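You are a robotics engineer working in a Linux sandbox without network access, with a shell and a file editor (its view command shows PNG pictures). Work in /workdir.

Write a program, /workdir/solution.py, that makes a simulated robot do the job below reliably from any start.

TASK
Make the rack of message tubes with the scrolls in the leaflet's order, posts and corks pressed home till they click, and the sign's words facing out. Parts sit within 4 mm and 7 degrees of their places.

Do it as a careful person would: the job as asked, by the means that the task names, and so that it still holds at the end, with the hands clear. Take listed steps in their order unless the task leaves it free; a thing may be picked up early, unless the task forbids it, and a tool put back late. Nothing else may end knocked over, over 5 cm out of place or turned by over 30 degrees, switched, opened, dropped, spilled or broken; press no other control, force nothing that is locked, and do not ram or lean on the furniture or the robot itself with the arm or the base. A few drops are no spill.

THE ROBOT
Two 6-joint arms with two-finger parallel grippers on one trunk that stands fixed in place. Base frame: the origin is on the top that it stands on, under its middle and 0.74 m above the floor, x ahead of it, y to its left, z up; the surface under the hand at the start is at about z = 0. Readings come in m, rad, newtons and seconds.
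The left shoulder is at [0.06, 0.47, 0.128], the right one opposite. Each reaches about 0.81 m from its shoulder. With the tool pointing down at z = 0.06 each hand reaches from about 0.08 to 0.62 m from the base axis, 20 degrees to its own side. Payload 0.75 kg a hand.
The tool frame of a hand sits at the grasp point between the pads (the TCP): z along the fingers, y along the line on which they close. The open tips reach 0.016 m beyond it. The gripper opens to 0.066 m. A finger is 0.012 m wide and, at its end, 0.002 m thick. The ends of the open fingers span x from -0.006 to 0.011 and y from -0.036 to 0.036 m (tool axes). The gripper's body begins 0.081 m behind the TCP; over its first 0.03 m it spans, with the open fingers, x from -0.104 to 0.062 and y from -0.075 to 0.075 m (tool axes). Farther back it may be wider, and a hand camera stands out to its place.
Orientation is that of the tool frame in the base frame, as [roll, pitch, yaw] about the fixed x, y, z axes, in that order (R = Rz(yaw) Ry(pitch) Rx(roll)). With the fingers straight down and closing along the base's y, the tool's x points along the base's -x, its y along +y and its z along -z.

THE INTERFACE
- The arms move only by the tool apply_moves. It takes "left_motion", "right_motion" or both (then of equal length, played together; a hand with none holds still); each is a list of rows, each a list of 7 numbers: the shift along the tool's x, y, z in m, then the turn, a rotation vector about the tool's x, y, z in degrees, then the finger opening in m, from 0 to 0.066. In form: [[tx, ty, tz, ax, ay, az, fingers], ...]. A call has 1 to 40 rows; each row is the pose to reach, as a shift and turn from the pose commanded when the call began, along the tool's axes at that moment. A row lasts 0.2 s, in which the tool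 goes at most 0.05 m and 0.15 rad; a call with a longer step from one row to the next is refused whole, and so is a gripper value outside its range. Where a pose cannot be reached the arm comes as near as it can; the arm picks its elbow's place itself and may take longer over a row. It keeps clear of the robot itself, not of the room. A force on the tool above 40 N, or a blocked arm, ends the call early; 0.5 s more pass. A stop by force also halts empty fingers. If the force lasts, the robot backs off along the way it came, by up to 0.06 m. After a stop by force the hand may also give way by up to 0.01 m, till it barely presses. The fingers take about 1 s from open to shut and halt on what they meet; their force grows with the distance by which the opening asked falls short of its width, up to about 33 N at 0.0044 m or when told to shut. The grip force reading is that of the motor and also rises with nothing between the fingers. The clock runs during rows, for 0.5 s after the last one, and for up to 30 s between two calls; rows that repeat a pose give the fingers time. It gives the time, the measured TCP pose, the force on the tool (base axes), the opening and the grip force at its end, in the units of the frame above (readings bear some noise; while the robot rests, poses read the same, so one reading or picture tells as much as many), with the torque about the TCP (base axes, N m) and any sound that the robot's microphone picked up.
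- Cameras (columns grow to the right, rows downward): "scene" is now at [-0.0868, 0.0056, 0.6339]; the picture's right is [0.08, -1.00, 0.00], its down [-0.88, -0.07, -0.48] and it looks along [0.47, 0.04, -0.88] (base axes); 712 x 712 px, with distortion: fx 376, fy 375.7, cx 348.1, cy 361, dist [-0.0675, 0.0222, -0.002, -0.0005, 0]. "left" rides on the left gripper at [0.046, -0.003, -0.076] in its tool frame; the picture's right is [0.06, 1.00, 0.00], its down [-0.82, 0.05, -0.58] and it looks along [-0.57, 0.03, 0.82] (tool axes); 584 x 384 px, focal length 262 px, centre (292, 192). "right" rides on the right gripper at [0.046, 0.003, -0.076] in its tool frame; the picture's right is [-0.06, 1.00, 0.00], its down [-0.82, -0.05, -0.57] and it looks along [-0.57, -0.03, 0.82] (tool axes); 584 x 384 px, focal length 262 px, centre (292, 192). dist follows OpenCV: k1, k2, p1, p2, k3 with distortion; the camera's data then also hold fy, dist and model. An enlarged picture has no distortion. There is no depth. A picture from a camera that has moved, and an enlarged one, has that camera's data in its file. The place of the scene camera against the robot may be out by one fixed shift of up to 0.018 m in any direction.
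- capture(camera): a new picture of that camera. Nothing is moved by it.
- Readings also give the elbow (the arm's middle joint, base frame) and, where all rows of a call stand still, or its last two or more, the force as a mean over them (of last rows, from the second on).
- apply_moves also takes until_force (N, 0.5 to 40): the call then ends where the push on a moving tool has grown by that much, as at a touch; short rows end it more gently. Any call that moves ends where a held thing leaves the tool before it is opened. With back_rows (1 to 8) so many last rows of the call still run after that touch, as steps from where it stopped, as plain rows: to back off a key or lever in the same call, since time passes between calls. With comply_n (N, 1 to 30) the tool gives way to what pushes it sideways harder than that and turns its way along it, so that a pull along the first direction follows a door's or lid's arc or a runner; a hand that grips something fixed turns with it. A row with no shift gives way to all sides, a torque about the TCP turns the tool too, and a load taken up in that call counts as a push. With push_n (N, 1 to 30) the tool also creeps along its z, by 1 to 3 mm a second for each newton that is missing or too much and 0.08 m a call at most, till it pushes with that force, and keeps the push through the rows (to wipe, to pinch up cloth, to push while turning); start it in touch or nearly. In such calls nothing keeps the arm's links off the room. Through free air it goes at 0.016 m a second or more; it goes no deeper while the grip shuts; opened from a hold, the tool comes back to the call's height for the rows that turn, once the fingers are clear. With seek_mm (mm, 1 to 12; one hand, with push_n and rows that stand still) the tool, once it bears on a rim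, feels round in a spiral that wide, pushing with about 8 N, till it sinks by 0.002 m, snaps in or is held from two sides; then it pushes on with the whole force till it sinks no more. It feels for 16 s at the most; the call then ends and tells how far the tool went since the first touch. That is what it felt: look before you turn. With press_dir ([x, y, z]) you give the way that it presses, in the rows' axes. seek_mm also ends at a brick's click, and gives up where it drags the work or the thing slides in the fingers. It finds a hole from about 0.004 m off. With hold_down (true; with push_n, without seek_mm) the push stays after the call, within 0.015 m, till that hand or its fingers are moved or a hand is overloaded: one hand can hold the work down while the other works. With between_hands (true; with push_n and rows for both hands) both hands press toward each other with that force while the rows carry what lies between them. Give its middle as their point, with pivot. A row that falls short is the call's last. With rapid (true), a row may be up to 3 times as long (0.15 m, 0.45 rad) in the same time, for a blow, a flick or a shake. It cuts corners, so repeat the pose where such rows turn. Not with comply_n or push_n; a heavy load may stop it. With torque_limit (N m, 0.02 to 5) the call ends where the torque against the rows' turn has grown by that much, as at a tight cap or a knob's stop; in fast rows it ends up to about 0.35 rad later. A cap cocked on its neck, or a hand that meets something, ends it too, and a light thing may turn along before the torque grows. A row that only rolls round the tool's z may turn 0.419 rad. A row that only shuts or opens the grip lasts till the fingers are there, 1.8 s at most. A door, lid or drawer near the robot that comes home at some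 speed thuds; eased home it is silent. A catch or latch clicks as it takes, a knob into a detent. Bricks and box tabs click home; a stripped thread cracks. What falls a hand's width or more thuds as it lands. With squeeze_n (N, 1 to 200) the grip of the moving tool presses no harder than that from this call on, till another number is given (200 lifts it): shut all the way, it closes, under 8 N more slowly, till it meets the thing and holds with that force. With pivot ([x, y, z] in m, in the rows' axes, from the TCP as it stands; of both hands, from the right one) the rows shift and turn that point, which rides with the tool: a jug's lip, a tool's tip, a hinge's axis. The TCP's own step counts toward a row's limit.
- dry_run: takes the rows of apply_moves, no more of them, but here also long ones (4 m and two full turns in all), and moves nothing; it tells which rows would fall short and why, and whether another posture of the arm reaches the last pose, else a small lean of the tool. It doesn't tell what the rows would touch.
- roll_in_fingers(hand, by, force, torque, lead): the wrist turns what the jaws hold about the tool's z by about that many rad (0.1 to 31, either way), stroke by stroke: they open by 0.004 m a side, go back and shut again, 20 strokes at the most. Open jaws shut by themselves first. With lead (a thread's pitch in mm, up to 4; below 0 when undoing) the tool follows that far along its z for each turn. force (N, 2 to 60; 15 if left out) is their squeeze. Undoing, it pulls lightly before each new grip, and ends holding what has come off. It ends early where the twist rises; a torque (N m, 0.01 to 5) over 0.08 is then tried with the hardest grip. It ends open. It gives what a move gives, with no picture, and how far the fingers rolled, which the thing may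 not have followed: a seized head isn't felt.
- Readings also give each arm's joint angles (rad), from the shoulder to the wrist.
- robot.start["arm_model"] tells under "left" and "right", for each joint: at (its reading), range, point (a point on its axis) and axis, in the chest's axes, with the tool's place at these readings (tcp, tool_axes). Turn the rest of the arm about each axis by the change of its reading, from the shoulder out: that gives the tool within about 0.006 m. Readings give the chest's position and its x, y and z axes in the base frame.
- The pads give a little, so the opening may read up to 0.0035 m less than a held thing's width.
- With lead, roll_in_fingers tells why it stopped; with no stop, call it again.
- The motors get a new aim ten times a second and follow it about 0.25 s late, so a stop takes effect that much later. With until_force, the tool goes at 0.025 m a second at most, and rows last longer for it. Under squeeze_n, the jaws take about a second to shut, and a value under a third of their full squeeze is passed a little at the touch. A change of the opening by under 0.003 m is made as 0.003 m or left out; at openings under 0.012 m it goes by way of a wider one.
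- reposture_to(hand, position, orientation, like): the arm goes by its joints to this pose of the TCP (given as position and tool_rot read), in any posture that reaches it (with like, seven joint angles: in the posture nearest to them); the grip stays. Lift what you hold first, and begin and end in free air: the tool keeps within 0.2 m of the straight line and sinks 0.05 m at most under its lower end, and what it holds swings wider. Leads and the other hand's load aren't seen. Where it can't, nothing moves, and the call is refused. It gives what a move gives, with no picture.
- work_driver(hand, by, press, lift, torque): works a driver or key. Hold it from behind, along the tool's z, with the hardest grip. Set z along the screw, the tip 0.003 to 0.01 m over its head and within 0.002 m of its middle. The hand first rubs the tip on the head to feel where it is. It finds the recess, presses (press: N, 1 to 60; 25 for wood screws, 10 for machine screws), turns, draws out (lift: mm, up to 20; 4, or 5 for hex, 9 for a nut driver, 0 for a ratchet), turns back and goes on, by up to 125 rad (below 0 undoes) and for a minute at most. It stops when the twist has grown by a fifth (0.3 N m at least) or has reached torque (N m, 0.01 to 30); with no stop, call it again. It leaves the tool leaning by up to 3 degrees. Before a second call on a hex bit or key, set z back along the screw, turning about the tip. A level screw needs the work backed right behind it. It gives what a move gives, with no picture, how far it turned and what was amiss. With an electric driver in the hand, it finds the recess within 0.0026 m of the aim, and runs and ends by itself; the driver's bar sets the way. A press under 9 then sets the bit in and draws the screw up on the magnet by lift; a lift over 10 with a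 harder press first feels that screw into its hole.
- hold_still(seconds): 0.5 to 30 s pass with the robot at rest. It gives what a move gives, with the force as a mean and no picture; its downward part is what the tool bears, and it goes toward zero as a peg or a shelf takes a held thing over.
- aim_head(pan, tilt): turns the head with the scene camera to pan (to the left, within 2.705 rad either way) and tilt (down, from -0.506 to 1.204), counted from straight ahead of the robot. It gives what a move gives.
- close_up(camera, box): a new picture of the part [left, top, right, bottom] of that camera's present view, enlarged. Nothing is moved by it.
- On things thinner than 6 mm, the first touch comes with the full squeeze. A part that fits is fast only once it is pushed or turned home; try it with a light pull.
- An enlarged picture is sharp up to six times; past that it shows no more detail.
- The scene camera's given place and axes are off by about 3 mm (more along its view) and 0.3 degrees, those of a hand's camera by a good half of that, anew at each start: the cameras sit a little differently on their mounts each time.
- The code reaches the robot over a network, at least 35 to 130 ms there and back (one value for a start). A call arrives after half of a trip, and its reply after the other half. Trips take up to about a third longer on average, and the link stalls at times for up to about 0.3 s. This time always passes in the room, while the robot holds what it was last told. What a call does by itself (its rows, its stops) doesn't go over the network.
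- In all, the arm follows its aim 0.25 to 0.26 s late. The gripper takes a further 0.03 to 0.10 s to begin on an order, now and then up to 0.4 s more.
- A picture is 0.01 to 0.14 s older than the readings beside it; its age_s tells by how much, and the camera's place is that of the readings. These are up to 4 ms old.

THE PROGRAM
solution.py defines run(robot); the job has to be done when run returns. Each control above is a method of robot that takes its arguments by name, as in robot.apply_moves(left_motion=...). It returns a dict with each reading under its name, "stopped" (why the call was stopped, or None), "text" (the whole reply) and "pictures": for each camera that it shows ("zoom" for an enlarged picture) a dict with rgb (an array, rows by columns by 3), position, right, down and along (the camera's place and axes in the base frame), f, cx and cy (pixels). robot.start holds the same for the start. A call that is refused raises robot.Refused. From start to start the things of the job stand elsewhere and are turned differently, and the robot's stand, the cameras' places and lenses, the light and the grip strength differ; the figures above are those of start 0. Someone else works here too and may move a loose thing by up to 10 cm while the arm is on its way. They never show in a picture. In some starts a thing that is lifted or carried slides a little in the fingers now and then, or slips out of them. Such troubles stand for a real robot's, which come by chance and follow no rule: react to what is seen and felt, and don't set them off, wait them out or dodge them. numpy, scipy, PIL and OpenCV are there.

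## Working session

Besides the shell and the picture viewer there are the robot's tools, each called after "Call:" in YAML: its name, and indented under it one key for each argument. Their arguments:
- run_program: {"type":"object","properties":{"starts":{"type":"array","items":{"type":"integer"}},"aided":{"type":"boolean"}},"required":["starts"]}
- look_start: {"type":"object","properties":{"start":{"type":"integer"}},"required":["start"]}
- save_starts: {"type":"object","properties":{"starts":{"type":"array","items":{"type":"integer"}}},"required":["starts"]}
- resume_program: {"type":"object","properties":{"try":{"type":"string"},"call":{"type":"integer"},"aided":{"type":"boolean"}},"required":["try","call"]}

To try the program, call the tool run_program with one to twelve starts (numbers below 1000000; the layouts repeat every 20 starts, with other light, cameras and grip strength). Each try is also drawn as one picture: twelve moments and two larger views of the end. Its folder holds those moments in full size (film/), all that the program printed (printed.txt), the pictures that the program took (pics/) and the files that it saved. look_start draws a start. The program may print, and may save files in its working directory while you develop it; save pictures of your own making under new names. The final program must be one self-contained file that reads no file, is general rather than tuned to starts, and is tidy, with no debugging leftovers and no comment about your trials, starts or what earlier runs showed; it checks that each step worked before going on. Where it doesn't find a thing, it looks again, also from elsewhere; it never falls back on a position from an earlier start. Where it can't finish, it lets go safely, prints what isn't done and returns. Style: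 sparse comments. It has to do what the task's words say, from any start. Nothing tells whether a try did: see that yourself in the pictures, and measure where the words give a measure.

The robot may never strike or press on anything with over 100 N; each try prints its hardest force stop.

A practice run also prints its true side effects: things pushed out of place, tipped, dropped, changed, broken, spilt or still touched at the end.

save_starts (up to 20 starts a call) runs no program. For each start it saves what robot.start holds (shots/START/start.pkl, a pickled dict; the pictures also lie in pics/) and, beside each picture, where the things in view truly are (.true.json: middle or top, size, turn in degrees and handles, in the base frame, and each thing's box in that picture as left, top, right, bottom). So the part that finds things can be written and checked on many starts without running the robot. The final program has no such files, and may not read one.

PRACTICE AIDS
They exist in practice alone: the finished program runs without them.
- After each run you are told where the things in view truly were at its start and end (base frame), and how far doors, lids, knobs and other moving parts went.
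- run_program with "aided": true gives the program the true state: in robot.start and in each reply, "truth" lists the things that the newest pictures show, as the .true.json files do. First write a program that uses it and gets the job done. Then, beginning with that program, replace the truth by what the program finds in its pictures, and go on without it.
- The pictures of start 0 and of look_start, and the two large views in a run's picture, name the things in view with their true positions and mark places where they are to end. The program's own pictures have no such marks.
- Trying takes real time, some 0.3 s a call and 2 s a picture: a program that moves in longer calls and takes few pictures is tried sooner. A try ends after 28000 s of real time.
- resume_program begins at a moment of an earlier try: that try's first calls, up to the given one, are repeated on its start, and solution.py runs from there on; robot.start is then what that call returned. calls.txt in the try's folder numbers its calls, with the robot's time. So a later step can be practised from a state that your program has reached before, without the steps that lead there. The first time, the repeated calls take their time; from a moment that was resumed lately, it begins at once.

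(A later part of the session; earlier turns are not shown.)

View /workdir/v/a.png

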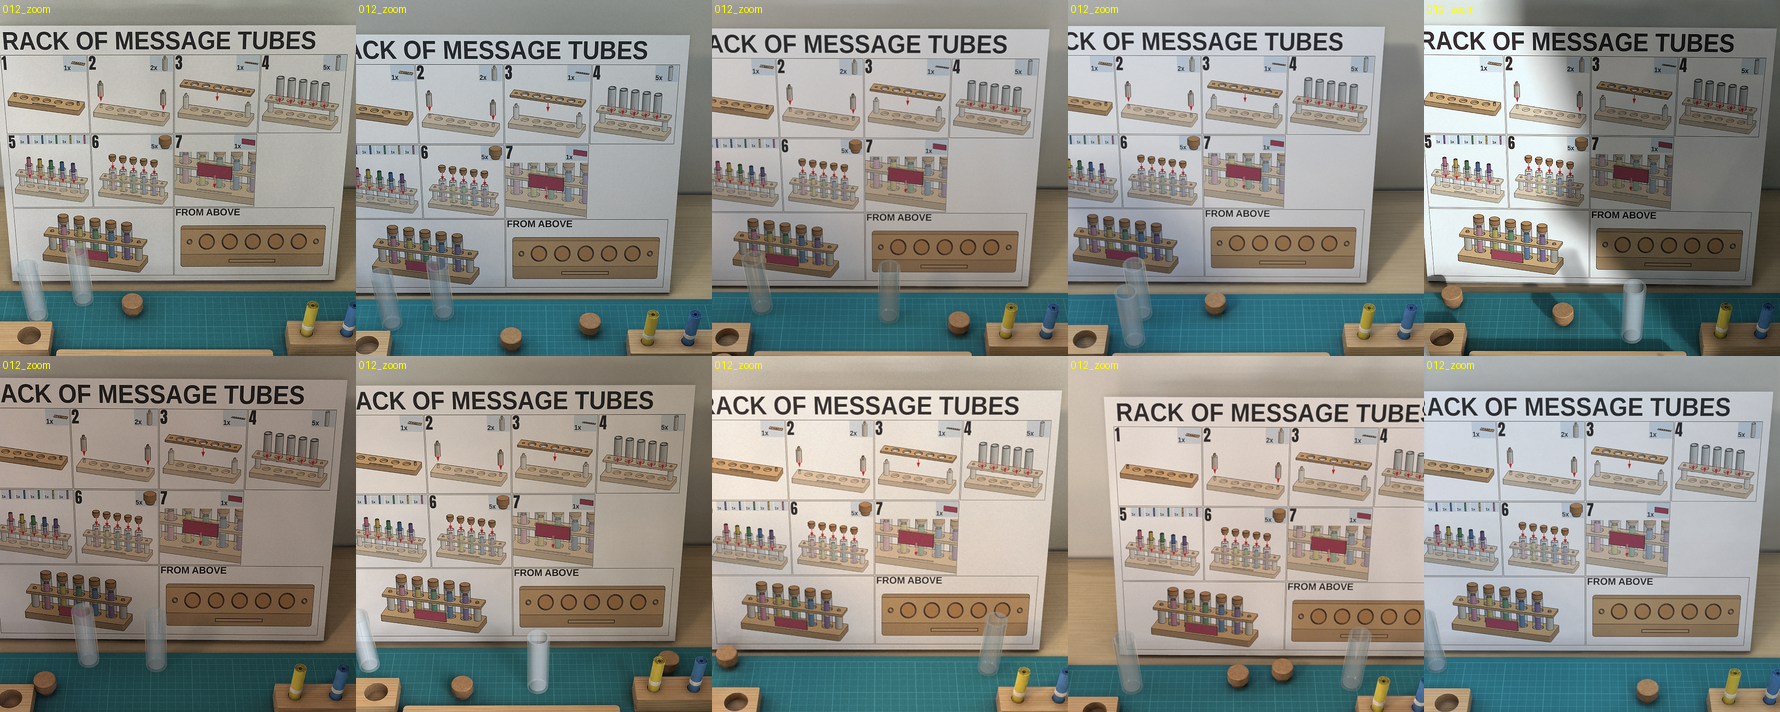

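View /workdir/v/b.png

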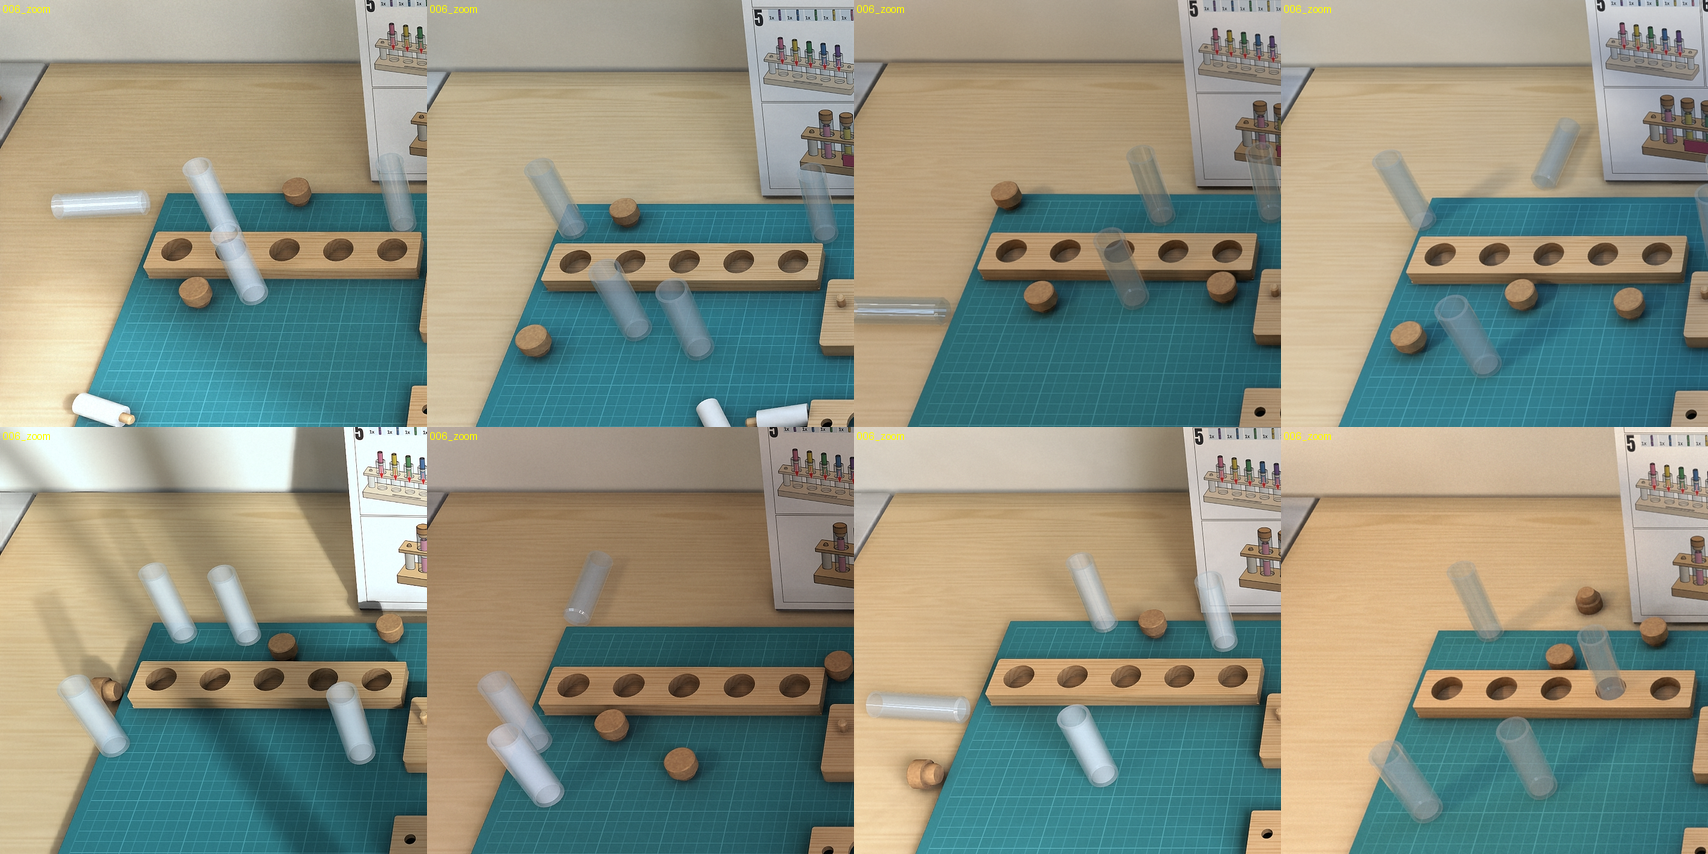

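```bash
cd /workdir; mkdir -p dev; cat > dev/io_.py <<'E'
import json, glob, pickle, numpy as np, cv2
def load(path):
    p=json.load(open(path[:-4]+'.json'))
    p={k:(np.array(v) if isinstance(v,list) else v) for k,v in p.items()}
    p['rgb']=cv2.imread(path)[:,:,::-1].copy()
    return p
def survey(d):
    am,truth,log=pickle.load(open(d+'/log.pkl','rb'))
    files=sorted(glob.glob(d+'/pics/*.png'))[3:]
    out=[];k=0;last=None
    for n,a,r in log:
        if 't' in r: last=r
        for c,p in r['pictures'].items():
            p=dict(p); p['rgb']=cv2.imread(files[k])[:,:,::-1].copy(); p['file']=files[k]; k+=1
            out.append((a.get('camera'),p,last))
    return am,truth,out
E
cat > dev/t1.py <<'E'
import sys; sys.path.insert(0,'dev')
from io_ import *
am,truth,pics=survey('runs/005_start0')
def ortho(p,z,x0,x1,y0,y1,res):
    X,Y=np.meshgrid(np.arange(x1,x0,-res),np.arange(y1,y0,-res),indexing='ij')
    d=np.stack([X,Y,np.full_like(X,z)],-1)-p['position']
    w=d@p['along'];u=d@p['right']/w*p['f']+p['cx'];v=d@p['down']/w*p['f']+p['cy']
    return cv2.remap(p['rgb'],(u-.5).astype('f4'),(v-.5).astype('f4'),cv2.INTER_LINEAR)
o=np.zeros((1,1,3))
ims=[ortho(p,0.010,0.15,0.58,-0.42,0.46,0.0005) for c,p,r in pics[2:8]]
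o=ims[0]
for i in ims[1:]:
    m=cv2.erode((o.sum(2)>0).astype('u1'),np.ones((5,5)))==0; o[m]=i[m]
cv2.imwrite('v/a.png',o[:,:,::-1])
E
python3 dev/t1.py
```

```text
(no output)
```

View /workdir/v/a.png

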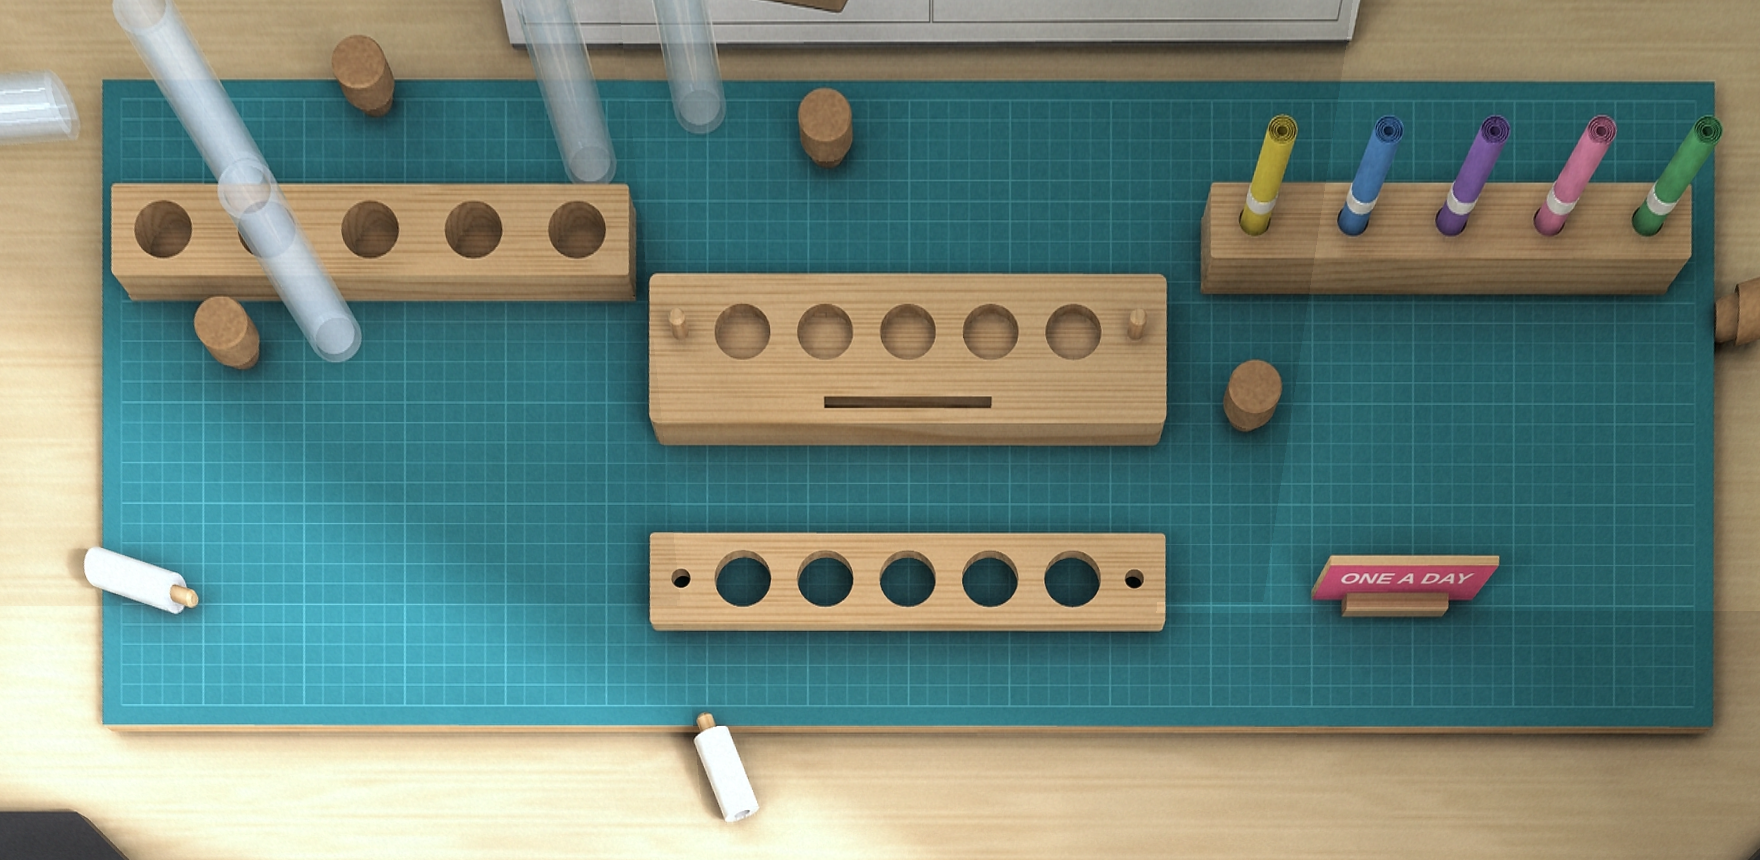

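```bash
cd /workdir; cat > dev/core.py <<'E'
import numpy as np, cv2
from scipy.spatial.transform import Rotation as Rot
MAT=(0.16,0.40,0.010)
UP=np.array([0,0,1.])
def unit(v): return v/(np.linalg.norm(v,axis=-1,keepdims=True)+1e-12)
def frame(p=(0,0,0),R=None):
    T=np.eye(4); T[:3,3]=p
    if R is not None: T[:3,:3]=R
    return T
def rot(v): return Rot.from_rotvec(v).as_matrix()
def nudged(T,x): return frame(T[:3,3]+x[:3],rot(x[3:6])@T[:3,:3])
def carry(T,P): return P@T[:3,:3].T+T[:3,3]
inv=np.linalg.inv
def given(pic):
    u,_,v=np.linalg.svd(np.c_[pic['right'],pic['down'],pic['along']])
    return frame(pic['position'],u@v)
class View:
    def __init__(s,pic,T):
        s.T=T; s.f=pic['f']; s.c=np.array([pic['cx']-.5,pic['cy']-.5]); s.rgb=pic['rgb']
        s.size=np.array(s.rgb.shape[1::-1])
        s.log=np.log(cv2.GaussianBlur(s.rgb.astype('f4'),(0,0),0.7)+8)
        s.warm=s.log[...,0]-(s.log[...,1]+s.log[...,2])/2
    def project(s,P,T=None):
        T=s.T if T is None else T
        d=(P-T[:3,3])@T[:3,:3]
        return d[...,:2]/np.maximum(d[...,2:],1e-3)*s.f+s.c
    def inside(s,uv,m=2): return ((uv>m)&(uv<s.size-1-m)).all(-1)
    def at(s,img,uv):
        m=uv.reshape(len(uv),-1,2).astype('f4')
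        return cv2.remap(img,m,None,cv2.INTER_LINEAR,borderMode=cv2.BORDER_REPLICATE).reshape(uv.shape[:-1]+img.shape[2:])
    def floor(s,uv,z):
        d=np.concatenate([(uv-s.c)/s.f,np.ones_like(uv[...,:1])],-1)@s.T[:3,:3].T
        return s.T[:3,3]+d*((z-s.T[2,3])/np.minimum(d[...,2],-1e-3))[...,None]
def normals(v,P,D):
    uv=v.project(P); t=v.project(P+D*1e-3)-uv
    k=np.linalg.norm(t,axis=1); t=t/(k[:,None]+1e-9)
    return uv,t,np.c_[t[:,1],-t[:,0]],k
def peak(S,w):
    i=np.argmax((S*w)[:,1:-1],1)+1; r=np.arange(len(S))
    a,b,c=S[r,i-1],S[r,i],S[r,i+1]
    ok=(b>=a)&(b>=c)
    return i+np.clip(.5*(a-c)/np.minimum(a-2*b+c,-1e-9),-.5,.5)-S.shape[1]//2,b*ok
def edges(v,P,D,reach,kind='any'):
    uv,t,n,k=normals(v,P,D)
    st=max(1,reach/12); s=np.arange(-int(reach/st)-2,int(reach/st)+3)*st
    G=uv[:,None,None]+s[None,:,None,None]*n[:,None,None]+np.array([-1.5,0,1.5])[None,None,:,None]*t[:,None,None]
    if kind=='any':
        p=v.at(v.log,G).mean(2); S=np.linalg.norm(p[:,2:]-p[:,:-2],axis=2)
    else:
        p=v.at(v.teal,G).mean(2); S=p[:,2:]-p[:,:-2]
    o,b=peak(np.minimum(S,9),np.exp(-.5*(s[1:-1]/reach)**2))
    ok=v.inside(uv)&(b>(0.04 if kind=='any' else .25))&(v.at(v.free,G[:,:,1]).min(1)>.5)
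    return ok,uv+n*(o*st)[:,None],n
def gridpts():
    a=np.arange(-15,16)*.01; b=np.arange(-39,40)*.01
    P=[(x,y+.005,MAT[2],0,1,0) for x in a for y in b[:-1]]+[(x+.005,y,MAT[2],1,0,0) for x in a[:-1] for y in b]
    P=np.array(P); return P[:,:3],P[:,3:]
GP,GD=gridpts()
def gridlines(v,reach):
    uv=v.project(GP); m=v.inside(uv,4)
    m[m]=v.at(v.clean,uv[m][:,None])[:,0]>.9
    P,D=GP[m],GD[m]
    if len(P)<10: return P,uv[m],uv[m],np.zeros(0)
    uv,t,n,k=normals(v,P,D)
    N=D[:,[1,0,2]]; g=np.abs(((v.project(P+N*1e-3)-uv)*n).sum(1))
    m=(g>.55); P,D,uv,t,n,k,g=[a[m] for a in (P,D,uv,t,n,k,g)]
    s=np.arange(-15,16)*.4
    G=uv[:,None,None]+(s[None,:]*g[:,None])[...,None,None]*n[:,None,None]+(np.linspace(-3,3,5)[None,:]*k[:,None])[:,None,:,None]*t[:,None,None]
    p=v.at(v.grey,G).mean(2)
    p=(p[:,2:]+p[:,1:-1]+p[:,:-2])/3
    S=p[:,4:-4]-np.maximum(p[:,8:],p[:,:-8])*.5-(p[:,8:]+p[:,:-8])/4
    o,b=peak(S,np.exp(-.5*(s[5:-5]/reach)**2))
    ok=b>.004
    return P[ok],(uv+n*(o*.4*g)[:,None])[ok],n[ok],g[ok]
def prepare(v):
    w=v.warm
    v.grey=v.log.mean(2)
    v.teal=np.clip((-0.25-w)/0.2+.5,0,1).astype('f4')
    v.clean=cv2.erode(v.teal,np.ones((5,5)))
    v.free=np.ones_like(w)
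def solve(fun,n,prior,scale,iters=4,x=None):
    x=np.zeros(n) if x is None else x
    for _ in range(iters):
        r=fun(x); J=np.stack([(fun(x+e*1e-5)-r)/1e-5 for e in np.eye(n)],1)
        w=1/(1+(r/scale)**2)**2/scale**2
        H=J.T@(J*w[:,None])+prior
        x=x-np.linalg.solve(H,J.T@(w*r)+prior@x)
    return x,H,fun(x)
def line(a,b,step=.004):
    a,b=np.array(a,float),np.array(b,float); n=max(2,int(np.linalg.norm(b-a)/step))
    t=(np.arange(n)[:,None]+.5)/n
    return np.c_[a+(b-a)*t,np.tile(unit(b-a),(n,1))]
def rect(x,y,hx,hy,z,cut=.004,step=.004):
    return np.vstack([line((x-hx,y+hy-cut,z),(x-hx,y-hy+cut,z),step),line((x-hx+cut,y-hy,z),(x+hx-cut,y-hy,z),step),line((x+hx,y-hy+cut,z),(x+hx,y+hy-cut,z),step),line((x+hx-cut,y+hy,z),(x-hx+cut,y+hy,z),step)])
def ring(x,y,r,z,n=24):
    a=np.arange(n)*2*np.pi/n; c,s=np.cos(a),np.sin(a)
    return np.c_[x+r*c,y+r*s,z+0*a,-s,c,0*a]
def draw(v,P,col=(255,0,0),img=None,k=1):
    img=cv2.resize(v.rgb,None,fx=k,fy=k,interpolation=cv2.INTER_CUBIC) if img is None else img
    for u in (v.project(P[:,:3])+.5)*k-.5:
        if abs(u).max()<5000: cv2.circle(img,tuple((u*8).astype(int)),8,col,-1,cv2.LINE_AA,3)
    return img
def show(ims,cols,name='v/a.png'):
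    h=max(i.shape[0] for i in ims);w=max(i.shape[1] for i in ims)
    W=np.zeros((h*((len(ims)+cols-1)//cols),w*cols,3),'u1')
    for k,i in enumerate(ims): W[k//cols*h:k//cols*h+i.shape[0],k%cols*w:k%cols*w+i.shape[1]]=i
    cv2.imwrite(name,W[:,:,::-1])
def scene_cal(pics):
    T=given(pics[0]); T[:3,3]-=[0.37,0.015,0]
    vs=[View(p,T) for p in pics]
    for v in vs: prepare(v)
    E=rect(0,0,*MAT,step=.01)
    for reach in (50,25,10,4):
        obs=[]
        for v in vs:
            ok,q,n=edges(v,E[:,:3],-E[:,3:],reach,'teal'); obs.append((v,E[ok,:3],q[ok],n[ok]))
        x,H,r=solve(lambda x:np.concatenate([((v.project(P,nudged(T,x))-q)*n).sum(1) for v,P,q,n in obs]),6,np.diag(1/np.array([.02]*3+[.01]*3)**2),reach/2)
        T=nudged(T,x)
        for v in vs: v.T=T
    for reach in (3,1.5,1):
        obs=[(v,)+gridlines(v,reach) for v in vs]
        fun=lambda x:np.concatenate([((v.project(P,nudged(T,x))-q)*n).sum(1)/g for v,P,q,n,g in obs])
        x,H,r=solve(fun,6,np.diag(1/np.array([.02]*3+[.01]*3)**2),reach/2)
        T=nudged(T,x)
        for v in vs: v.T=T
    return vs,r,obs
E
cat > dev/t2.py <<'E'
import sys; sys.path.insert(0,'dev')
from io_ import *; from core import *
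np.set_printoptions(precision=4,suppress=True,linewidth=200)
for s in range(10):
    am,truth,pics=survey(f'runs/005_start{s}')
    vs,r,obs=scene_cal([p for c,p,_ in pics[2:8]])
    T=vs[0].T; G=given(pics[2][1])
    print(s,len(r),'med %.3f'%np.median(abs(r)),'in %.2f'%np.mean(abs(r)<.4),T[:3,3]+[.37,.015,0]-G[:3,3],np.degrees(Rot.from_matrix(T[:3,:3]@G[:3,:3].T).as_rotvec()))
    k=0;o=[]
    for v,P,q,n,g in obs:
        e=r[k:k+len(P)];k+=len(P); a=abs(n[:,0])>.7
        o+=[np.median(e[a]*np.sign(n[a,0])),np.median(e[~a]*np.sign(n[~a,1]))]
    print('   ',np.round(o,2))
E
time python3 dev/t2.py
```

```text
0 3500 med 0.210 in 0.70 [0.0546 0.0124 0.0158] [-0.4525  1.448  -0.2223]
    [-0.02  0.07 -0.09 -0.03  0.01  0.03  0.02 -0.02 -0.27 -0.06  0.15 -0.03]
1 3392 med 0.237 in 0.71 [ 0.0379 -0.0193  0.0179] [0.112  1.5299 0.0089]
    [-0.16  0.13  0.32 -0.05  0.04  0.06 -0.17 -0.08  0.37 -0.07  0.01 -0.01]
2 3169 med 0.202 in 0.72 [ 0.0589 -0.0011  0.0141] [-0.6827  1.455  -0.212 ]
    [-0.05  0.03 -0.2  -0.03  0.27  0.06  0.03  0.01 -0.42 -0.07  0.3   0.01]
3 1429 med 0.501 in 0.40 [0.0236 0.0019 0.0102] [-0.1246 -0.6908 -0.663 ]
    [ 0.03 -0.19  0.26 -0.05 -0.02  0.58  0.05 -0.36 -0.05  0.26  0.12  0.1 ]
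4 3328 med 0.193 in 0.73 [ 0.0554 -0.0011  0.0144] [-0.4285  1.3187 -0.207 ]
    [-0.04  0.02 -0.28  0.01  0.18  0.07  0.06  0.02 -0.32 -0.09  0.27 -0.03]
5 1994 med 0.544 in 0.36 [ 0.0173 -0.0114 -0.0041] [ 0.1366 -0.7395 -1.1239]
    [-0.02 -0.03 -0.01 -0.15 -0.05 -0.09  0.06 -0.04  0.06 -0.07 -0.04  0.1 ]
6 3355 med 0.187 in 0.74 [0.0506 0.0016 0.0135] [-0.3321  1.1656 -0.4536]
    [-0.02  0.04 -0.28 -0.02  0.14  0.03  0.03 -0.03 -0.42 -0.04  0.06 -0.03]
7 2227 med 0.414 in 0.48 [ 0.0021  0.016  -0.0053] [-0.9636 -1.4043 -0.5313]
    [ 0.02 -0.2  -0.36 -0.14  0.05  0.04  0.09 -0.   -0.17  0.13  0.24  0.32]
8 1845 med 0.395 in 0.50 [-0.0314  0.0043  0.0102] [-0.0342 -0.1559  0.009 ]
    [ 0.07 -0.03 -0.4  -0.07  0.04 -0.07  0.06  0.01 -0.02 -0.03  0.04  0.04]
9 2187 med 0.409 in 0.49 [-0.0046  0.0154 -0.008 ] [-0.9227 -1.9615 -0.4179]
    [ 0.12 -0.26 -0.28  0.07 -0.06  0.55  0.04  0.15 -0.14  0.02  0.14 -0.07]
real	0m4.349s
user	0m4.358s
sys	0m0.248s
```

```bash
cd /workdir; cat > dev/t3.py <<'E'
import sys; sys.path.insert(0,'dev')
from io_ import *; from core import *
np.set_printoptions(precision=4,suppress=True,linewidth=200)
for s in (0,3,5):
    am,truth,pics=survey(f'runs/005_start{s}')
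    T=given(pics[2][1]); T[:3,3]-=[0.37,0.015,0]
    vs=[View(p,T) for c,p,_ in pics[2:8]]
    for v in vs: prepare(v)
    print([ (np.round(np.percentile(v.warm,[5,25,50,75,95]),2)) for v in vs[:2]])
    E=rect(0,0,*MAT,step=.01)
    for sg in (1,-1):
        Q=[]
        for v in vs:
            ok,q,n=edges(v,E[:,:3],sg*E[:,3:],40,'teal'); Q.append(np.c_[E[ok,:2],v.floor(q[ok],.01)[:,:2]])
        Q=np.vstack(Q); print(sg,len(Q))
        for nm,m,a in (('near',Q[:,0]<-.159,2),('far',Q[:,0]>.159,2),('right',Q[:,1]<-.399,3),('left',Q[:,1]>.399,3)):
            if m.sum(): print('  ',nm,m.sum(),np.percentile(Q[m,a],[10,50,90]))
E
time python3 dev/t3.py
```

```text
[array([-0.85, -0.71,  0.06,  0.23,  0.32]), array([-0.82, -0.7 ,  0.02,  0.3 ,  0.37])]
1 320
   near 87 [-0.1532 -0.1528 -0.1512]
   far 137 [0.1553 0.1695 0.1698]
   right 50 [-0.412  -0.4116 -0.4111]
   left 46 [0.3934 0.3938 0.3943]
-1 55
   far 26 [0.1378 0.1516 0.1613]
   right 15 [-0.4012 -0.3994 -0.3782]
   left 14 [0.377  0.3895 0.3898]
[array([-0.89, -0.75,  0.08,  0.2 ,  0.28]), array([-0.89, -0.78, -0.01,  0.22,  0.33])]
1 342
   near 93 [-0.1572 -0.1571 -0.1555]
   far 140 [0.1629 0.1641 0.1651]
   right 55 [-0.3982 -0.3973 -0.3966]
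   left 54 [0.4062 0.4073 0.408 ]
-1 55
   near 7 [-0.1542 -0.1522 -0.1423]
   far 18 [0.1271 0.1478 0.1516]
   right 9 [-0.3867 -0.3863 -0.381 ]
   left 21 [0.3814 0.3978 0.4038]
[array([-0.77, -0.64,  0.15,  0.32,  0.41]), array([-0.72, -0.61,  0.12,  0.38,  0.48])]
1 374
   near 90 [-0.1677 -0.1667 -0.1665]
   far 187 [0.1584 0.1598 0.1616]
   right 48 [-0.3976 -0.3969 -0.3966]
   left 49 [0.3948 0.4192 0.4201]
-1 54
   near 5 [-0.161  -0.1581 -0.1439]
   far 21 [0.1285 0.131  0.142 ]
   right 8 [-0.3924 -0.3868 -0.3781]
   left 20 [0.3936 0.4148 0.416 ]
real	0m1.251s
user	0m1.331s
sys	0m0.108s
```

```bash
cd /workdir; sed -i "s/edges(v,E\[:,:3\],-E\[:,3:\],reach,'teal')/edges(v,E[:,:3],E[:,3:],reach,'teal')/" dev/core.py; time python3 dev/t2.py
```

```text
0 5858 med 0.129 in 0.98 [-0.0038  0.0087 -0.0042] [-0.0157  0.119   0.0649]
    [ 0.01  0.02  0.   -0.01  0.01 -0.02 -0.01 -0.02  0.03 -0.02 -0.01 -0.01]
1 5657 med 0.130 in 0.99 [ 0.0088 -0.0069 -0.004 ] [-0.2623  0.0839 -0.2384]
    [ 0.   -0.01  0.02 -0.05  0.03 -0.01 -0.01 -0.03 -0.02 -0.   -0.   -0.03]
2 5901 med 0.130 in 0.98 [ 0.0026 -0.0078 -0.0036] [-0.0758  0.3404  0.1958]
    [-0.02 -0.03 -0.   -0.02  0.01 -0.02  0.01 -0.02 -0.01  0.01  0.03 -0.02]
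3 5727 med 0.130 in 0.99 [-0.0014 -0.0046 -0.0054] [ 0.0648 -0.0662 -0.156 ]
    [-0.02 -0.01 -0.   -0.01  0.03 -0.    0.   -0.03  0.01 -0.01 -0.01 -0.04]
4 5885 med 0.133 in 0.99 [-0.0024 -0.0046 -0.005 ] [0.0013 0.0441 0.0759]
    [-0.02 -0.02  0.    0.    0.02 -0.01 -0.01 -0.03  0.03 -0.02  0.01 -0.02]
5 5688 med 0.129 in 0.99 [ 0.0163 -0.0088 -0.0116] [-0.1365  0.3056  0.0696]
    [ 0.    0.    0.02 -0.02  0.    0.01 -0.   -0.02 -0.02 -0.01  0.02 -0.03]
6 5899 med 0.133 in 0.99 [-0.0078 -0.0011 -0.0069] [ 0.0589 -0.1905 -0.1959]
    [ 0.01 -0.01 -0.02 -0.02  0.02 -0.02 -0.   -0.04  0.02  0.    0.02 -0.02]
7 5535 med 0.130 in 0.97 [ 0.0112  0.0044 -0.0047] [-0.0957  0.101   0.0567]
    [-0.   -0.02 -0.01 -0.03  0.02 -0.02  0.01 -0.01  0.02 -0.02 -0.01  0.01]
8 5438 med 0.125 in 0.98 [ 0.0187  0.0102 -0.0035] [-0.1339 -0.2545 -0.0677]
    [-0.02 -0.03  0.02 -0.01  0.03 -0.04 -0.02 -0.02  0.01  0.   -0.01 -0.02]
9 5821 med 0.132 in 0.99 [ 0.0109  0.0034 -0.0041] [0.0174 0.014  0.1029]
    [-0.   -0.01  0.01 -0.03  0.02 -0.01 -0.01 -0.03  0.01 -0.02 -0.   -0.03]
real	0m4.657s
user	0m4.766s
sys	0m0.188s
```

```bash
cd /workdir; sed -i 's/T\[:3,3\]-=\[0.37,0.015,0\]/T[:3,3]-=[0.365,0.015,0]/' dev/core.py; cat > dev/hand.py <<'E'
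from core import *
BOX={'base':(0.016,0,.036,.125,.010,.026),'tb':(0.072,.258,.022,.125,.010,.030),'sb':(0.072,-.26,.018,.114,.010,.038),'plate':(-.095,0,.022,.125,.018,.024),'sign':(-.095,-.24,.0025,.04,.010,.04)}
def corners(b):
    x,y,hx,hy,z0,z1=b
    return np.array([(x+i*hx,y+j*hy,z) for i in(-1,1) for j in(-1,1) for z in (z0,z1)])
def hidden(eye,P,boxes,grow=-.0004):
    d=eye-P; h=np.zeros(len(P),bool)
    d=np.where(abs(d)<1e-9,1e-9,d)
    for b in boxes:
        c=corners(b); a=(c.min(0)-grow-P)/d; e=(c.max(0)+grow-P)/d
        h|=np.maximum(np.minimum(a,e).max(1),0)<np.minimum(np.maximum(a,e).min(1),1)
    return h
def finger_mask(v,C,w,grow=4):
    m=np.ones(v.rgb.shape[:2],'u1')
    for s in (-1,1):
        P=np.array([(x,s*(w/2+y),z) for z,xs,ys in ((.016,(-.003,.009),(-.001,.002)),(-.045,(-.03,.028),(.002,.026))) for x in xs for y in ys])
        uv=v.project(P,C)
        cv2.fillConvexPoly(m,cv2.convexHull(np.clip(uv,-2e4,2e4).astype('i4')),0)
    k=int(grow*v.f/262)*2+1
    return cv2.erode(m,np.ones((k,k))).astype('f4')
def tool(r,h): return frame(r[h+'_position'],Rot.from_euler('xyz',r[h+'_tool_rot']).as_matrix())
def teal_map(eye):
    m=-np.ones((200,300),'f4')
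    px=lambda P:((P[:,[1,0]]/.004+[150,100])*8).astype('i4')
    cv2.fillConvexPoly(m,cv2.convexHull(px(rect(0,0,*MAT,cut=0,step=.002))),1,8,3)
    for b in BOX.values():
        c=corners(b); c=eye+(c-eye)*((MAT[2]-eye[2])/(c[:,2:]-eye[2]))
        cv2.fillConvexPoly(m,cv2.convexHull(px(c)),-1,8,3)
    return cv2.GaussianBlur(m,(0,0),1)
def coarse(v,cov):
    rng=np.random.default_rng(0)
    uv=np.stack(np.meshgrid(np.arange(4,v.size[0],10),np.arange(4,v.size[1],10)),-1).reshape(-1,2)
    uv=uv[v.free[uv[:,1],uv[:,0]]>.5]; lab=v.teal[uv[:,1],uv[:,0]]*2-1
    d=np.c_[(uv-v.c)/v.f,np.ones(len(uv))]@v.T[:3,:3].T
    mu=np.zeros(6); S=cov.copy(); info=inv(cov)
    for it in range(7):
        m=teal_map(v.T[:3,3]+mu[:3])
        X=rng.multivariate_normal(mu,S,300); X[0]=mu
        D=d@rot(X[:,3:]).transpose(0,2,1); p=v.T[:3,3]+X[:,:3]
        Q=p[:,None,:2]+D[...,:2]*((MAT[2]-p[:,2:])/np.minimum(D[...,2],-1e-3))[...,None]
        sc=(v.at(m,np.clip(Q[...,::-1]/.004+[150,100],-5,400))*lab).sum(1)/4-.5*((X@info)*X).sum(1)
        top=X[np.argsort(-sc)[:25]]; S=np.cov(top.T)*1.5+.08*S; mu=top.mean(0)
    v.T=nudged(v.T,mu)
def outline(eye):
    E=[rect(0,0,*MAT,step=.006)]
    for b in BOX.values():
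        x,y,hx,hy,z0,z1=b
        E+=[rect(x,y,hx,hy,z)[::-1]*[1,1,1,-1,-1,-1] for z in (z0,z1)]
    E=np.vstack(E); out=np.cross(E[:,3:],UP)*.002
    E=E[~hidden(eye,E[:,:3],BOX.values())]
    N=unit(np.cross(E[:,3:],eye-E[:,:3]))*.001
    return E[~hidden(eye,E[:,:3]+N,BOX.values(),0)]
def locate(v,cov):
    T0=v.T; info=inv(cov)
    coarse(v,cov); Tc=v.T
    x=np.r_[v.T[:3,3]-T0[:3,3],Rot.from_matrix(v.T[:3,:3]@T0[:3,:3].T).as_rotvec()]
    for reach in (8,4,3):
        E=outline(v.T[:3,3]); ok,q,n=edges(v,E[:,:3],E[:,3:],reach,'teal'); P,q,n=E[ok,:3],q[ok],n[ok]
        x,H,r=solve(lambda x:((v.project(P,nudged(T0,x))-q)*n).sum(1),6,info,reach/2,x=x); v.T=nudged(T0,x)
    Te=v.T; ne=len(r)
    for reach in (2.5,1.5,1,1):
        P,q,n,g=gridlines(v,reach)
        if len(P)<30: return 0,0,ne,Tc,Te,H
        x,H,r=solve(lambda x:((v.project(P,nudged(T0,x))-q)*n).sum(1)/g,6,info,reach/2,x=x); v.T=nudged(T0,x)
    return len(r),np.mean(abs(r)<.5),ne,Tc,Te,H
def diff(A,B): return np.r_[(A[:3,3]-B[:3,3])*1e3,np.degrees(Rot.from_matrix(A[:3,:3]@B[:3,:3].T).as_rotvec())]
E
cat > dev/t4.py <<'E'
import sys; sys.path.insert(0,'dev')
from io_ import *; from hand import *
np.set_printoptions(precision=1,suppress=True,linewidth=200)
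out=[]
for s in map(int,sys.argv[1:]):
    am,truth,pics=survey(f'runs/005_start{s}')
    ims=[]
    for c,p,r in pics[9:]:
        G=given(p); C=inv(tool(r,c))@G
        G[:3,3]-=[.365,.015,0]
        v=View(p,G); prepare(v); v.free=finger_mask(v,C,r[c+'_gripper_width']); v.clean*=v.free
        n,inl,ne,Tc,Te,H=locate(v,np.diag([.008**2]*3+[.05**2]*3))
        if len(sys.argv)==2: print(s,c,n,'%.2f'%inl,ne,diff(v.T@inv(C),G@inv(C)),diff(Tc,v.T),diff(Te,v.T))
        out.append((s,c,r,C,v.T,n,inl,H,p['file']))
        im=draw(v,outline(v.T[:3,3])); im[v.free<.5]//=2; ims.append(im)
show([cv2.resize(i,None,fx=.7,fy=.7,interpolation=cv2.INTER_AREA) for i in ims],4)
pickle.dump(out,open('dev/handposes.pkl','wb'))
E
time python3 dev/t4.py 0
```

```text
0 left 702 0.93 209 [ 1.6 -4.1 -1.2  1.3 -1.7  0.2] [-0.1  0.6  5.5  0.3  0.  -0.1] [-6.3 -1.8  0.6 -0.1 -1.  -0.1]
0 left 255 0.63 93 [ 8.9 -7.7  7.2  2.1  0.5  0.5] [-9.9  9.8 -6.4 -0.9 -2.6 -0.5] [ 5.3 -0.9 -0.2  0.1  0.3 -0.1]
0 left 235 0.66 133 [15.5 -2.2  6.5  1.2  2.6  1. ] [-19.8   4.8  -9.   -0.5  -5.2  -1.3] [ 7.4 -2.5  4.   0.5  1.2 -0.8]
0 left 685 0.93 171 [ 1.   5.5 -1.6  0.8 -1.8  0.2] [ 1.1 -4.   4.9 -0.1  0.2 -0.2] [15.1  1.2  8.5 -0.1  2.7 -0.1]
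0 left 176 0.62 116 [6.7 4.8 2.6 0.2 0.4 0.2] [-9.1 -6.7  0.2  0.5 -1.9 -0.3] [ 5.4  2.1  3.9  0.2  0.7 -0.3]
0 left 422 1.00 62 [ 0.8  0.2  0.5  1.6 -1.2 -0. ] [ 2.4  4.2  0.6  0.   1.1 -0.1] [ 1.6  3.6 -0.4 -0.5  0.6  0.3]
0 left 606 0.96 112 [-0.6 -2.8 -1.6  1.1 -1.8  0.3] [ 8.7  2.9  5.8 -0.   2.   0.6] [ 2.1  4.  -3.5 -0.2  1.   0.1]
0 left 145 0.61 171 [-11.7   5.2  13.2   0.   -6.1   0.3] [ 22.1  -3.5 -15.9  -0.3   6.    0. ] [-3.7 -5.5  3.4  1.2 -1.   0. ]
0 left 533 0.98 55 [ 1.4  0.8 -0.8  1.8 -1.4  0.2] [-1.   2.5  4.2  1.4 -0.8  0.4] [-1.3 -1.3  1.9  0.2 -0.3 -0.1]
0 left 449 0.99 70 [ 2.3  2.3 -0.2  1.7 -1.   0. ] [-1.7  0.2  5.5  0.5 -0.7  0. ] [ 5.8 -0.5  0.   0.5  0.9 -0.1]
0 right 668 0.97 66 [ 1.8 -4.1 -0.1 -2.9  0.2  0.3] [-2.4  0.5  0.4 -0.4 -0.7  0.5] [ 0.8 -3.1 -2.2  0.2 -0.4  0.3]
0 right 767 0.94 104 [  3.8 -14.3  -1.5  -2.8  -0.8   0. ] [-1.6  9.8  2.6  0.1 -0.2  0.3] [ 1.7  4.   1.2 -0.1  0.1  0. ]
0 right 218 0.55 175 [15.4 -2.7 10.7 -3.1  2.6 -0.4] [-20.8  -6.2 -10.9   0.6  -3.9   0.6] [ 5.  -3.3  3.4  0.4  0.6  0.3]
0 right 768 0.98 73 [ 2.3 -3.1 -1.3 -2.9 -0.1  0.1] [-1.9 -2.9  4.4  0.6 -0.5  0.2] [-3.8  0.5  4.1  0.2 -0.3  0.2]
0 right 318 0.61 111 [14.4 -3.3 -9.4 -4.3  0.3 -0.9] [-13.5  -0.4  10.4   0.9  -0.9   0.5] [-5.4 -7.6  4.5  1.2 -0.5  0.8]
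0 right 824 0.96 118 [ 4.8 -3.6 -2.5 -3.  -0.7 -0. ] [ 0.4  1.4  4.4 -0.1  0.2  0. ] [-5.3 -2.8  0.5  0.2 -0.8  0.3]
0 right 600 0.98 66 [ 3.5 -3.2 -0.3 -3.2  0.2  0.3] [-1.9 -4.   5.5  0.3 -0.3  0.2] [ 0.4 -0.5  1.8  0.1  0.1  0.1]
0 right 827 0.96 115 [ 2.8 -2.3 -3.5 -3.  -0.   0.3] [ 6.6  7.3  4.9 -0.9  1.1 -1. ] [2.2 2.1 4.8 0.1 0.8 0.1]
0 right 768 0.99 94 [ 5.1 -5.8 -0.  -3.4 -0.   0.2] [-2.7 -2.9  2.6  0.3 -0.2 -0.7] [-6.7  8.3  2.5 -1.  -1.   0.6]
0 right 542 0.99 86 [ 6.5 -6.4 -2.4 -3.2 -0.6  0.4] [-1.2 -4.8  7.8  1.3 -0.4 -0.5] [-3.9  0.4  0.5  0.2 -0.6 -0.1]
real	0m3.351s
user	0m3.583s
sys	0m0.136s
```

View /workdir/v/a.png

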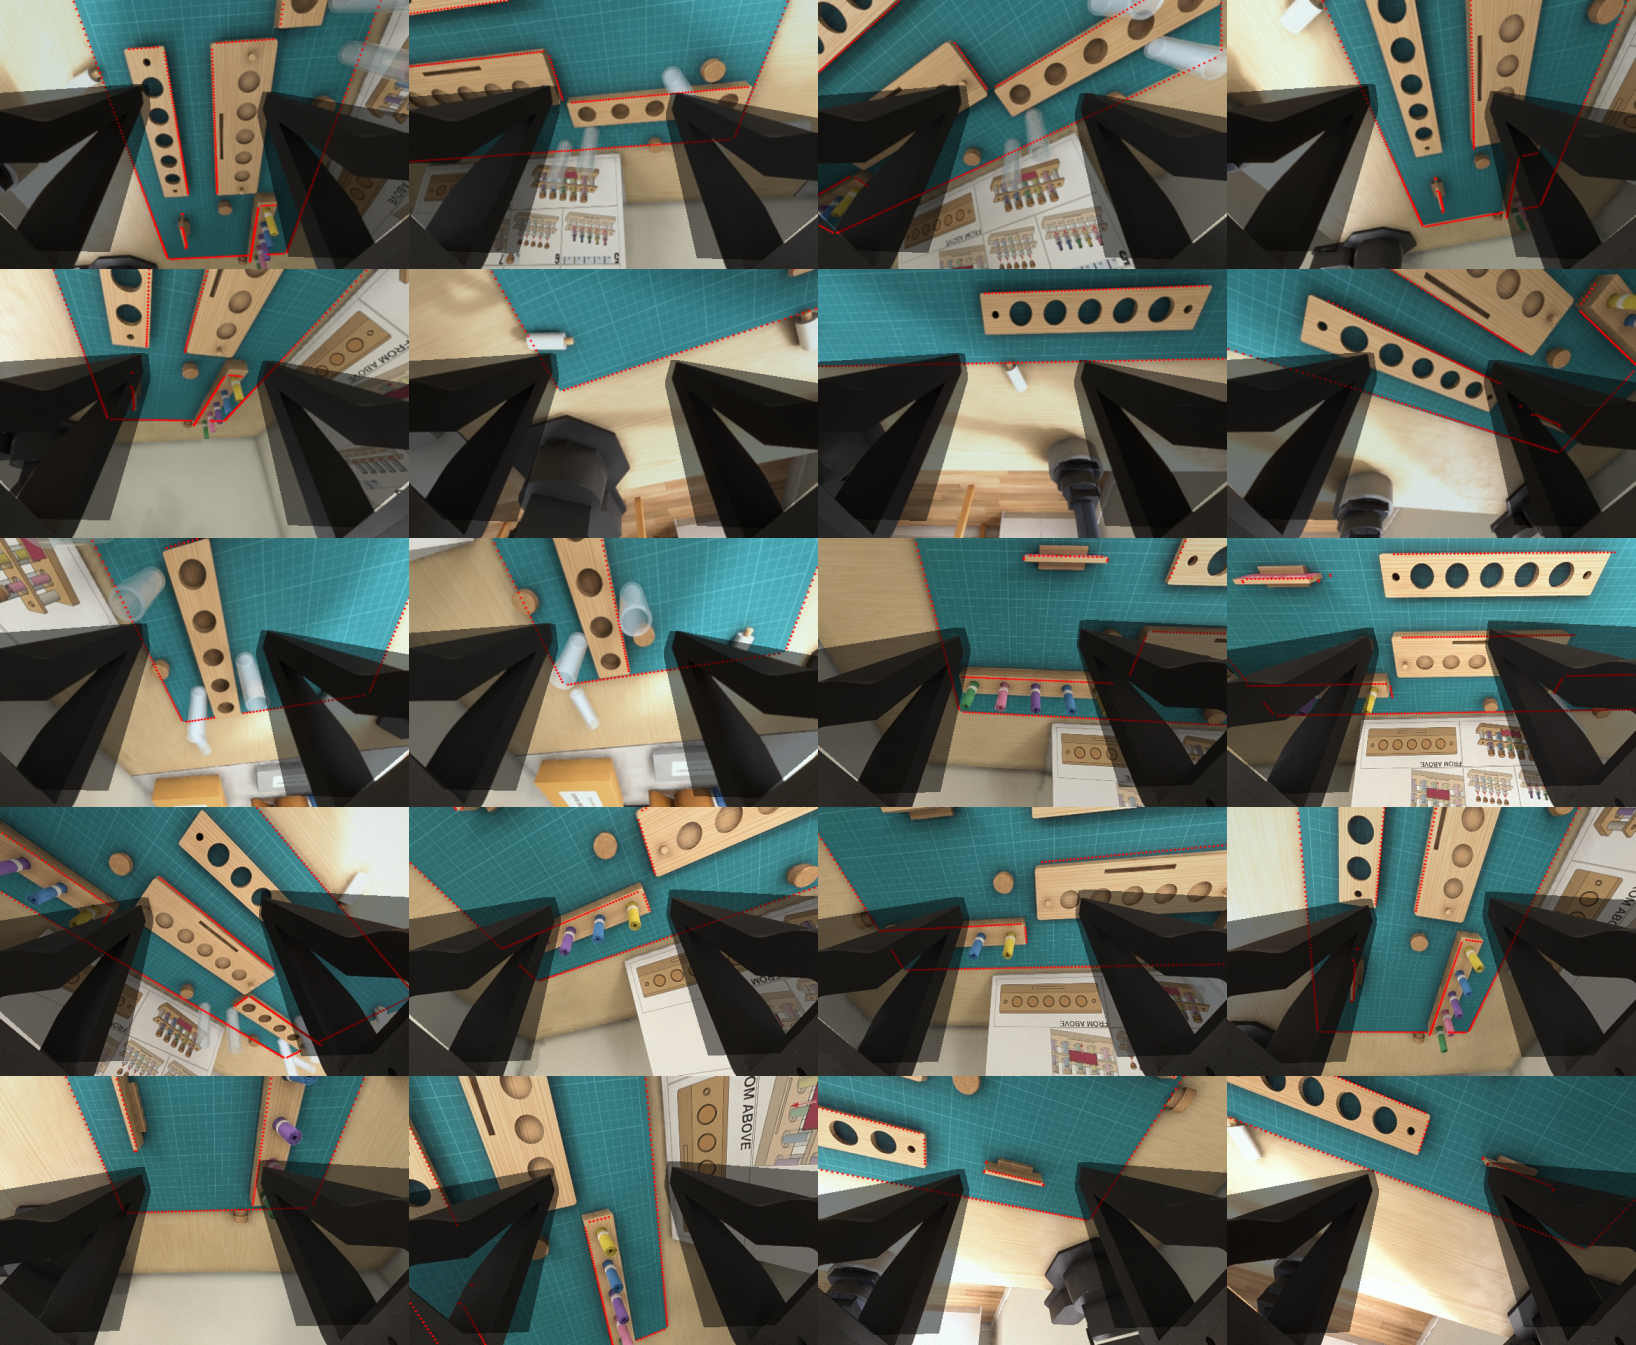

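```bash
cd /workdir; python3 dev/t4.py 0 1 2 3 4 5 6 7 8 9; cat > dev/t5.py <<'E'
import sys; sys.path.insert(0,'dev')
from io_ import *; from hand import *
np.set_printoptions(precision=2,suppress=True,linewidth=200)
hp=pickle.load(open('dev/handposes.pkl','rb'))
V=[]
for s,c,r,C,T,n,inl,H,f in hp:
    if inl>.92 and n>400:
        v=View(load(f),T); prepare(v); v.free=finger_mask(v,C,.066); V.append(v)
print(len(V),len(hp))
V=V[::2]
for s in (0,1,2,3,4,6):
    am,truth,pics=survey(f'runs/005_start{s}'); V+=scene_cal([p for c,p,_ in pics[2:8]])[0]
def R(x,y,hx,hy,z):
    return np.vstack([np.c_[x+s*hx+0*t,y+t*hy,z+0*t,0*t,1+0*t,0*t] for s in(-1,1) for t in [np.linspace(-.9,.9,30)]]+[np.c_[x+t*hx,y+s*hy+0*t,z+0*t,1+0*t,0*t,0*t] for s in(-1,1) for t in [np.linspace(-.7,.7,8)]])
def holes(x,y,pitch,r,z,ks=(-2,-1,0,1,2)): return np.vstack([ring(x,y+k*pitch,r,z,16) for k in ks])
M={'base':(lambda p:np.vstack([R(*p[:5]),holes(p[5],p[1],p[6],p[7],p[4]),R(p[8],p[1],p[9],p[10],p[4])]),[16,0,36,125,26,24,40,13.3,-10,2.7,40.5]),
 'tb':(lambda p:np.vstack([R(*p[:5]),holes(p[0],p[1],p[5],p[6],p[4])]),[72,260,22,124,34,50,13.5]),
 'sb':(lambda p:np.vstack([R(*p[:5]),holes(p[0],p[1],p[5],p[6],p[4])]),[72,-260,18,113,38,47,7.5]),
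 'plate':(lambda p:np.vstack([R(*p[:5]),holes(p[0],p[1],p[5],p[6],p[4]),holes(p[0],p[1],p[7],p[8],p[4],(-1,1))]),[-95,0,22,125,24,40,13.5,110,4.5]),
 'sign':(lambda p:R(*p[:5]),[-95,-240,2.5,40,40])}
for nm,(f,p0) in M.items():
    p=np.array(p0)*1e-3
    for reach in (5,3,2,2):
        E=f(p); obs=[]
        for v in V:
            ok,q,n=edges(v,E[:,:3],E[:,3:],reach); 
            if ok.sum()>10: obs.append((v,ok,q[ok],n[ok]))
        def fun(x):
            E=f(p+x); return np.concatenate([((v.project(E[ok,:3])-q)*n).sum(1) for v,ok,q,n in obs])
        x,H,r=solve(fun,len(p),np.eye(len(p))/.01**2,reach/3,iters=3); p=p+x
    print(nm,p*1e3,len(r),np.median(abs(r)))
E
time python3 dev/t5.py
```

```text
128 200
base [ 15.06   0.09  36.38 125.26  26.05  22.96  40.    13.32 -10.97   2.58  40.31] 7172 0.12965486660295877
tb [ 71.6  258.94  20.84 123.46  35.74  50.17  13.87] 2006 0.8383720371142065
sb [  72.03 -260.16   18.11  113.2    35.18   47.14    7.61] 3326 0.7667237972248765
plate [-94.92   0.09  22.36 125.26  24.1   39.99  13.37 110.05   4.16] 5001 0.23365029523119307
sign [ -95.   -239.76    2.54   40.17   39.82] 2517 0.1442817935348845
real	0m6.696s
user	0m5.786s
sys	0m1.152s
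```

```bash
cd /workdir; python3 - <<'E'
s=open('dev/t5.py').read()
s=s[:s.index("for nm,(f,p0) in M.items():")]+'''
f=M['tb'][0]
M={f'tb{z}':(f,[72,260,22,124,z,50,13.5]) for z in (28,31,40)}|{f'sb{z}':(f,[72,-260,18,113,z,47,7.5]) for z in (32,41,44)}
'''+s[s.index("for nm,(f,p0) in M.items():"):].replace('(5,3,2,2)','(8,5,3,2,2)')
open('dev/t5b.py','w').write(s)
E
python3 dev/t5b.py
```

```text
128 200
tb28 [ 71.96 260.01  22.3  125.19  26.15  49.98  13.69] 4127 0.13723035659126387
tb31 [ 71.95 260.01  22.3  125.19  26.15  49.98  13.69] 4123 0.13734271460047187
tb40 [ 70.56 258.96  21.69 124.98  40.    49.62  12.56] 2206 0.7718545855240022
sb32 [  72.05 -259.88   18.33  115.26   32.25   47.01    7.49] 4843 0.15379499229206472
sb41 [  72.08 -259.92   17.24  110.91   43.34   47.02    6.95] 3767 0.2690382084736845
sb44 [  72.08 -259.93   17.19  113.4    43.44   47.01    7.  ] 3788 0.27547436329123837
```

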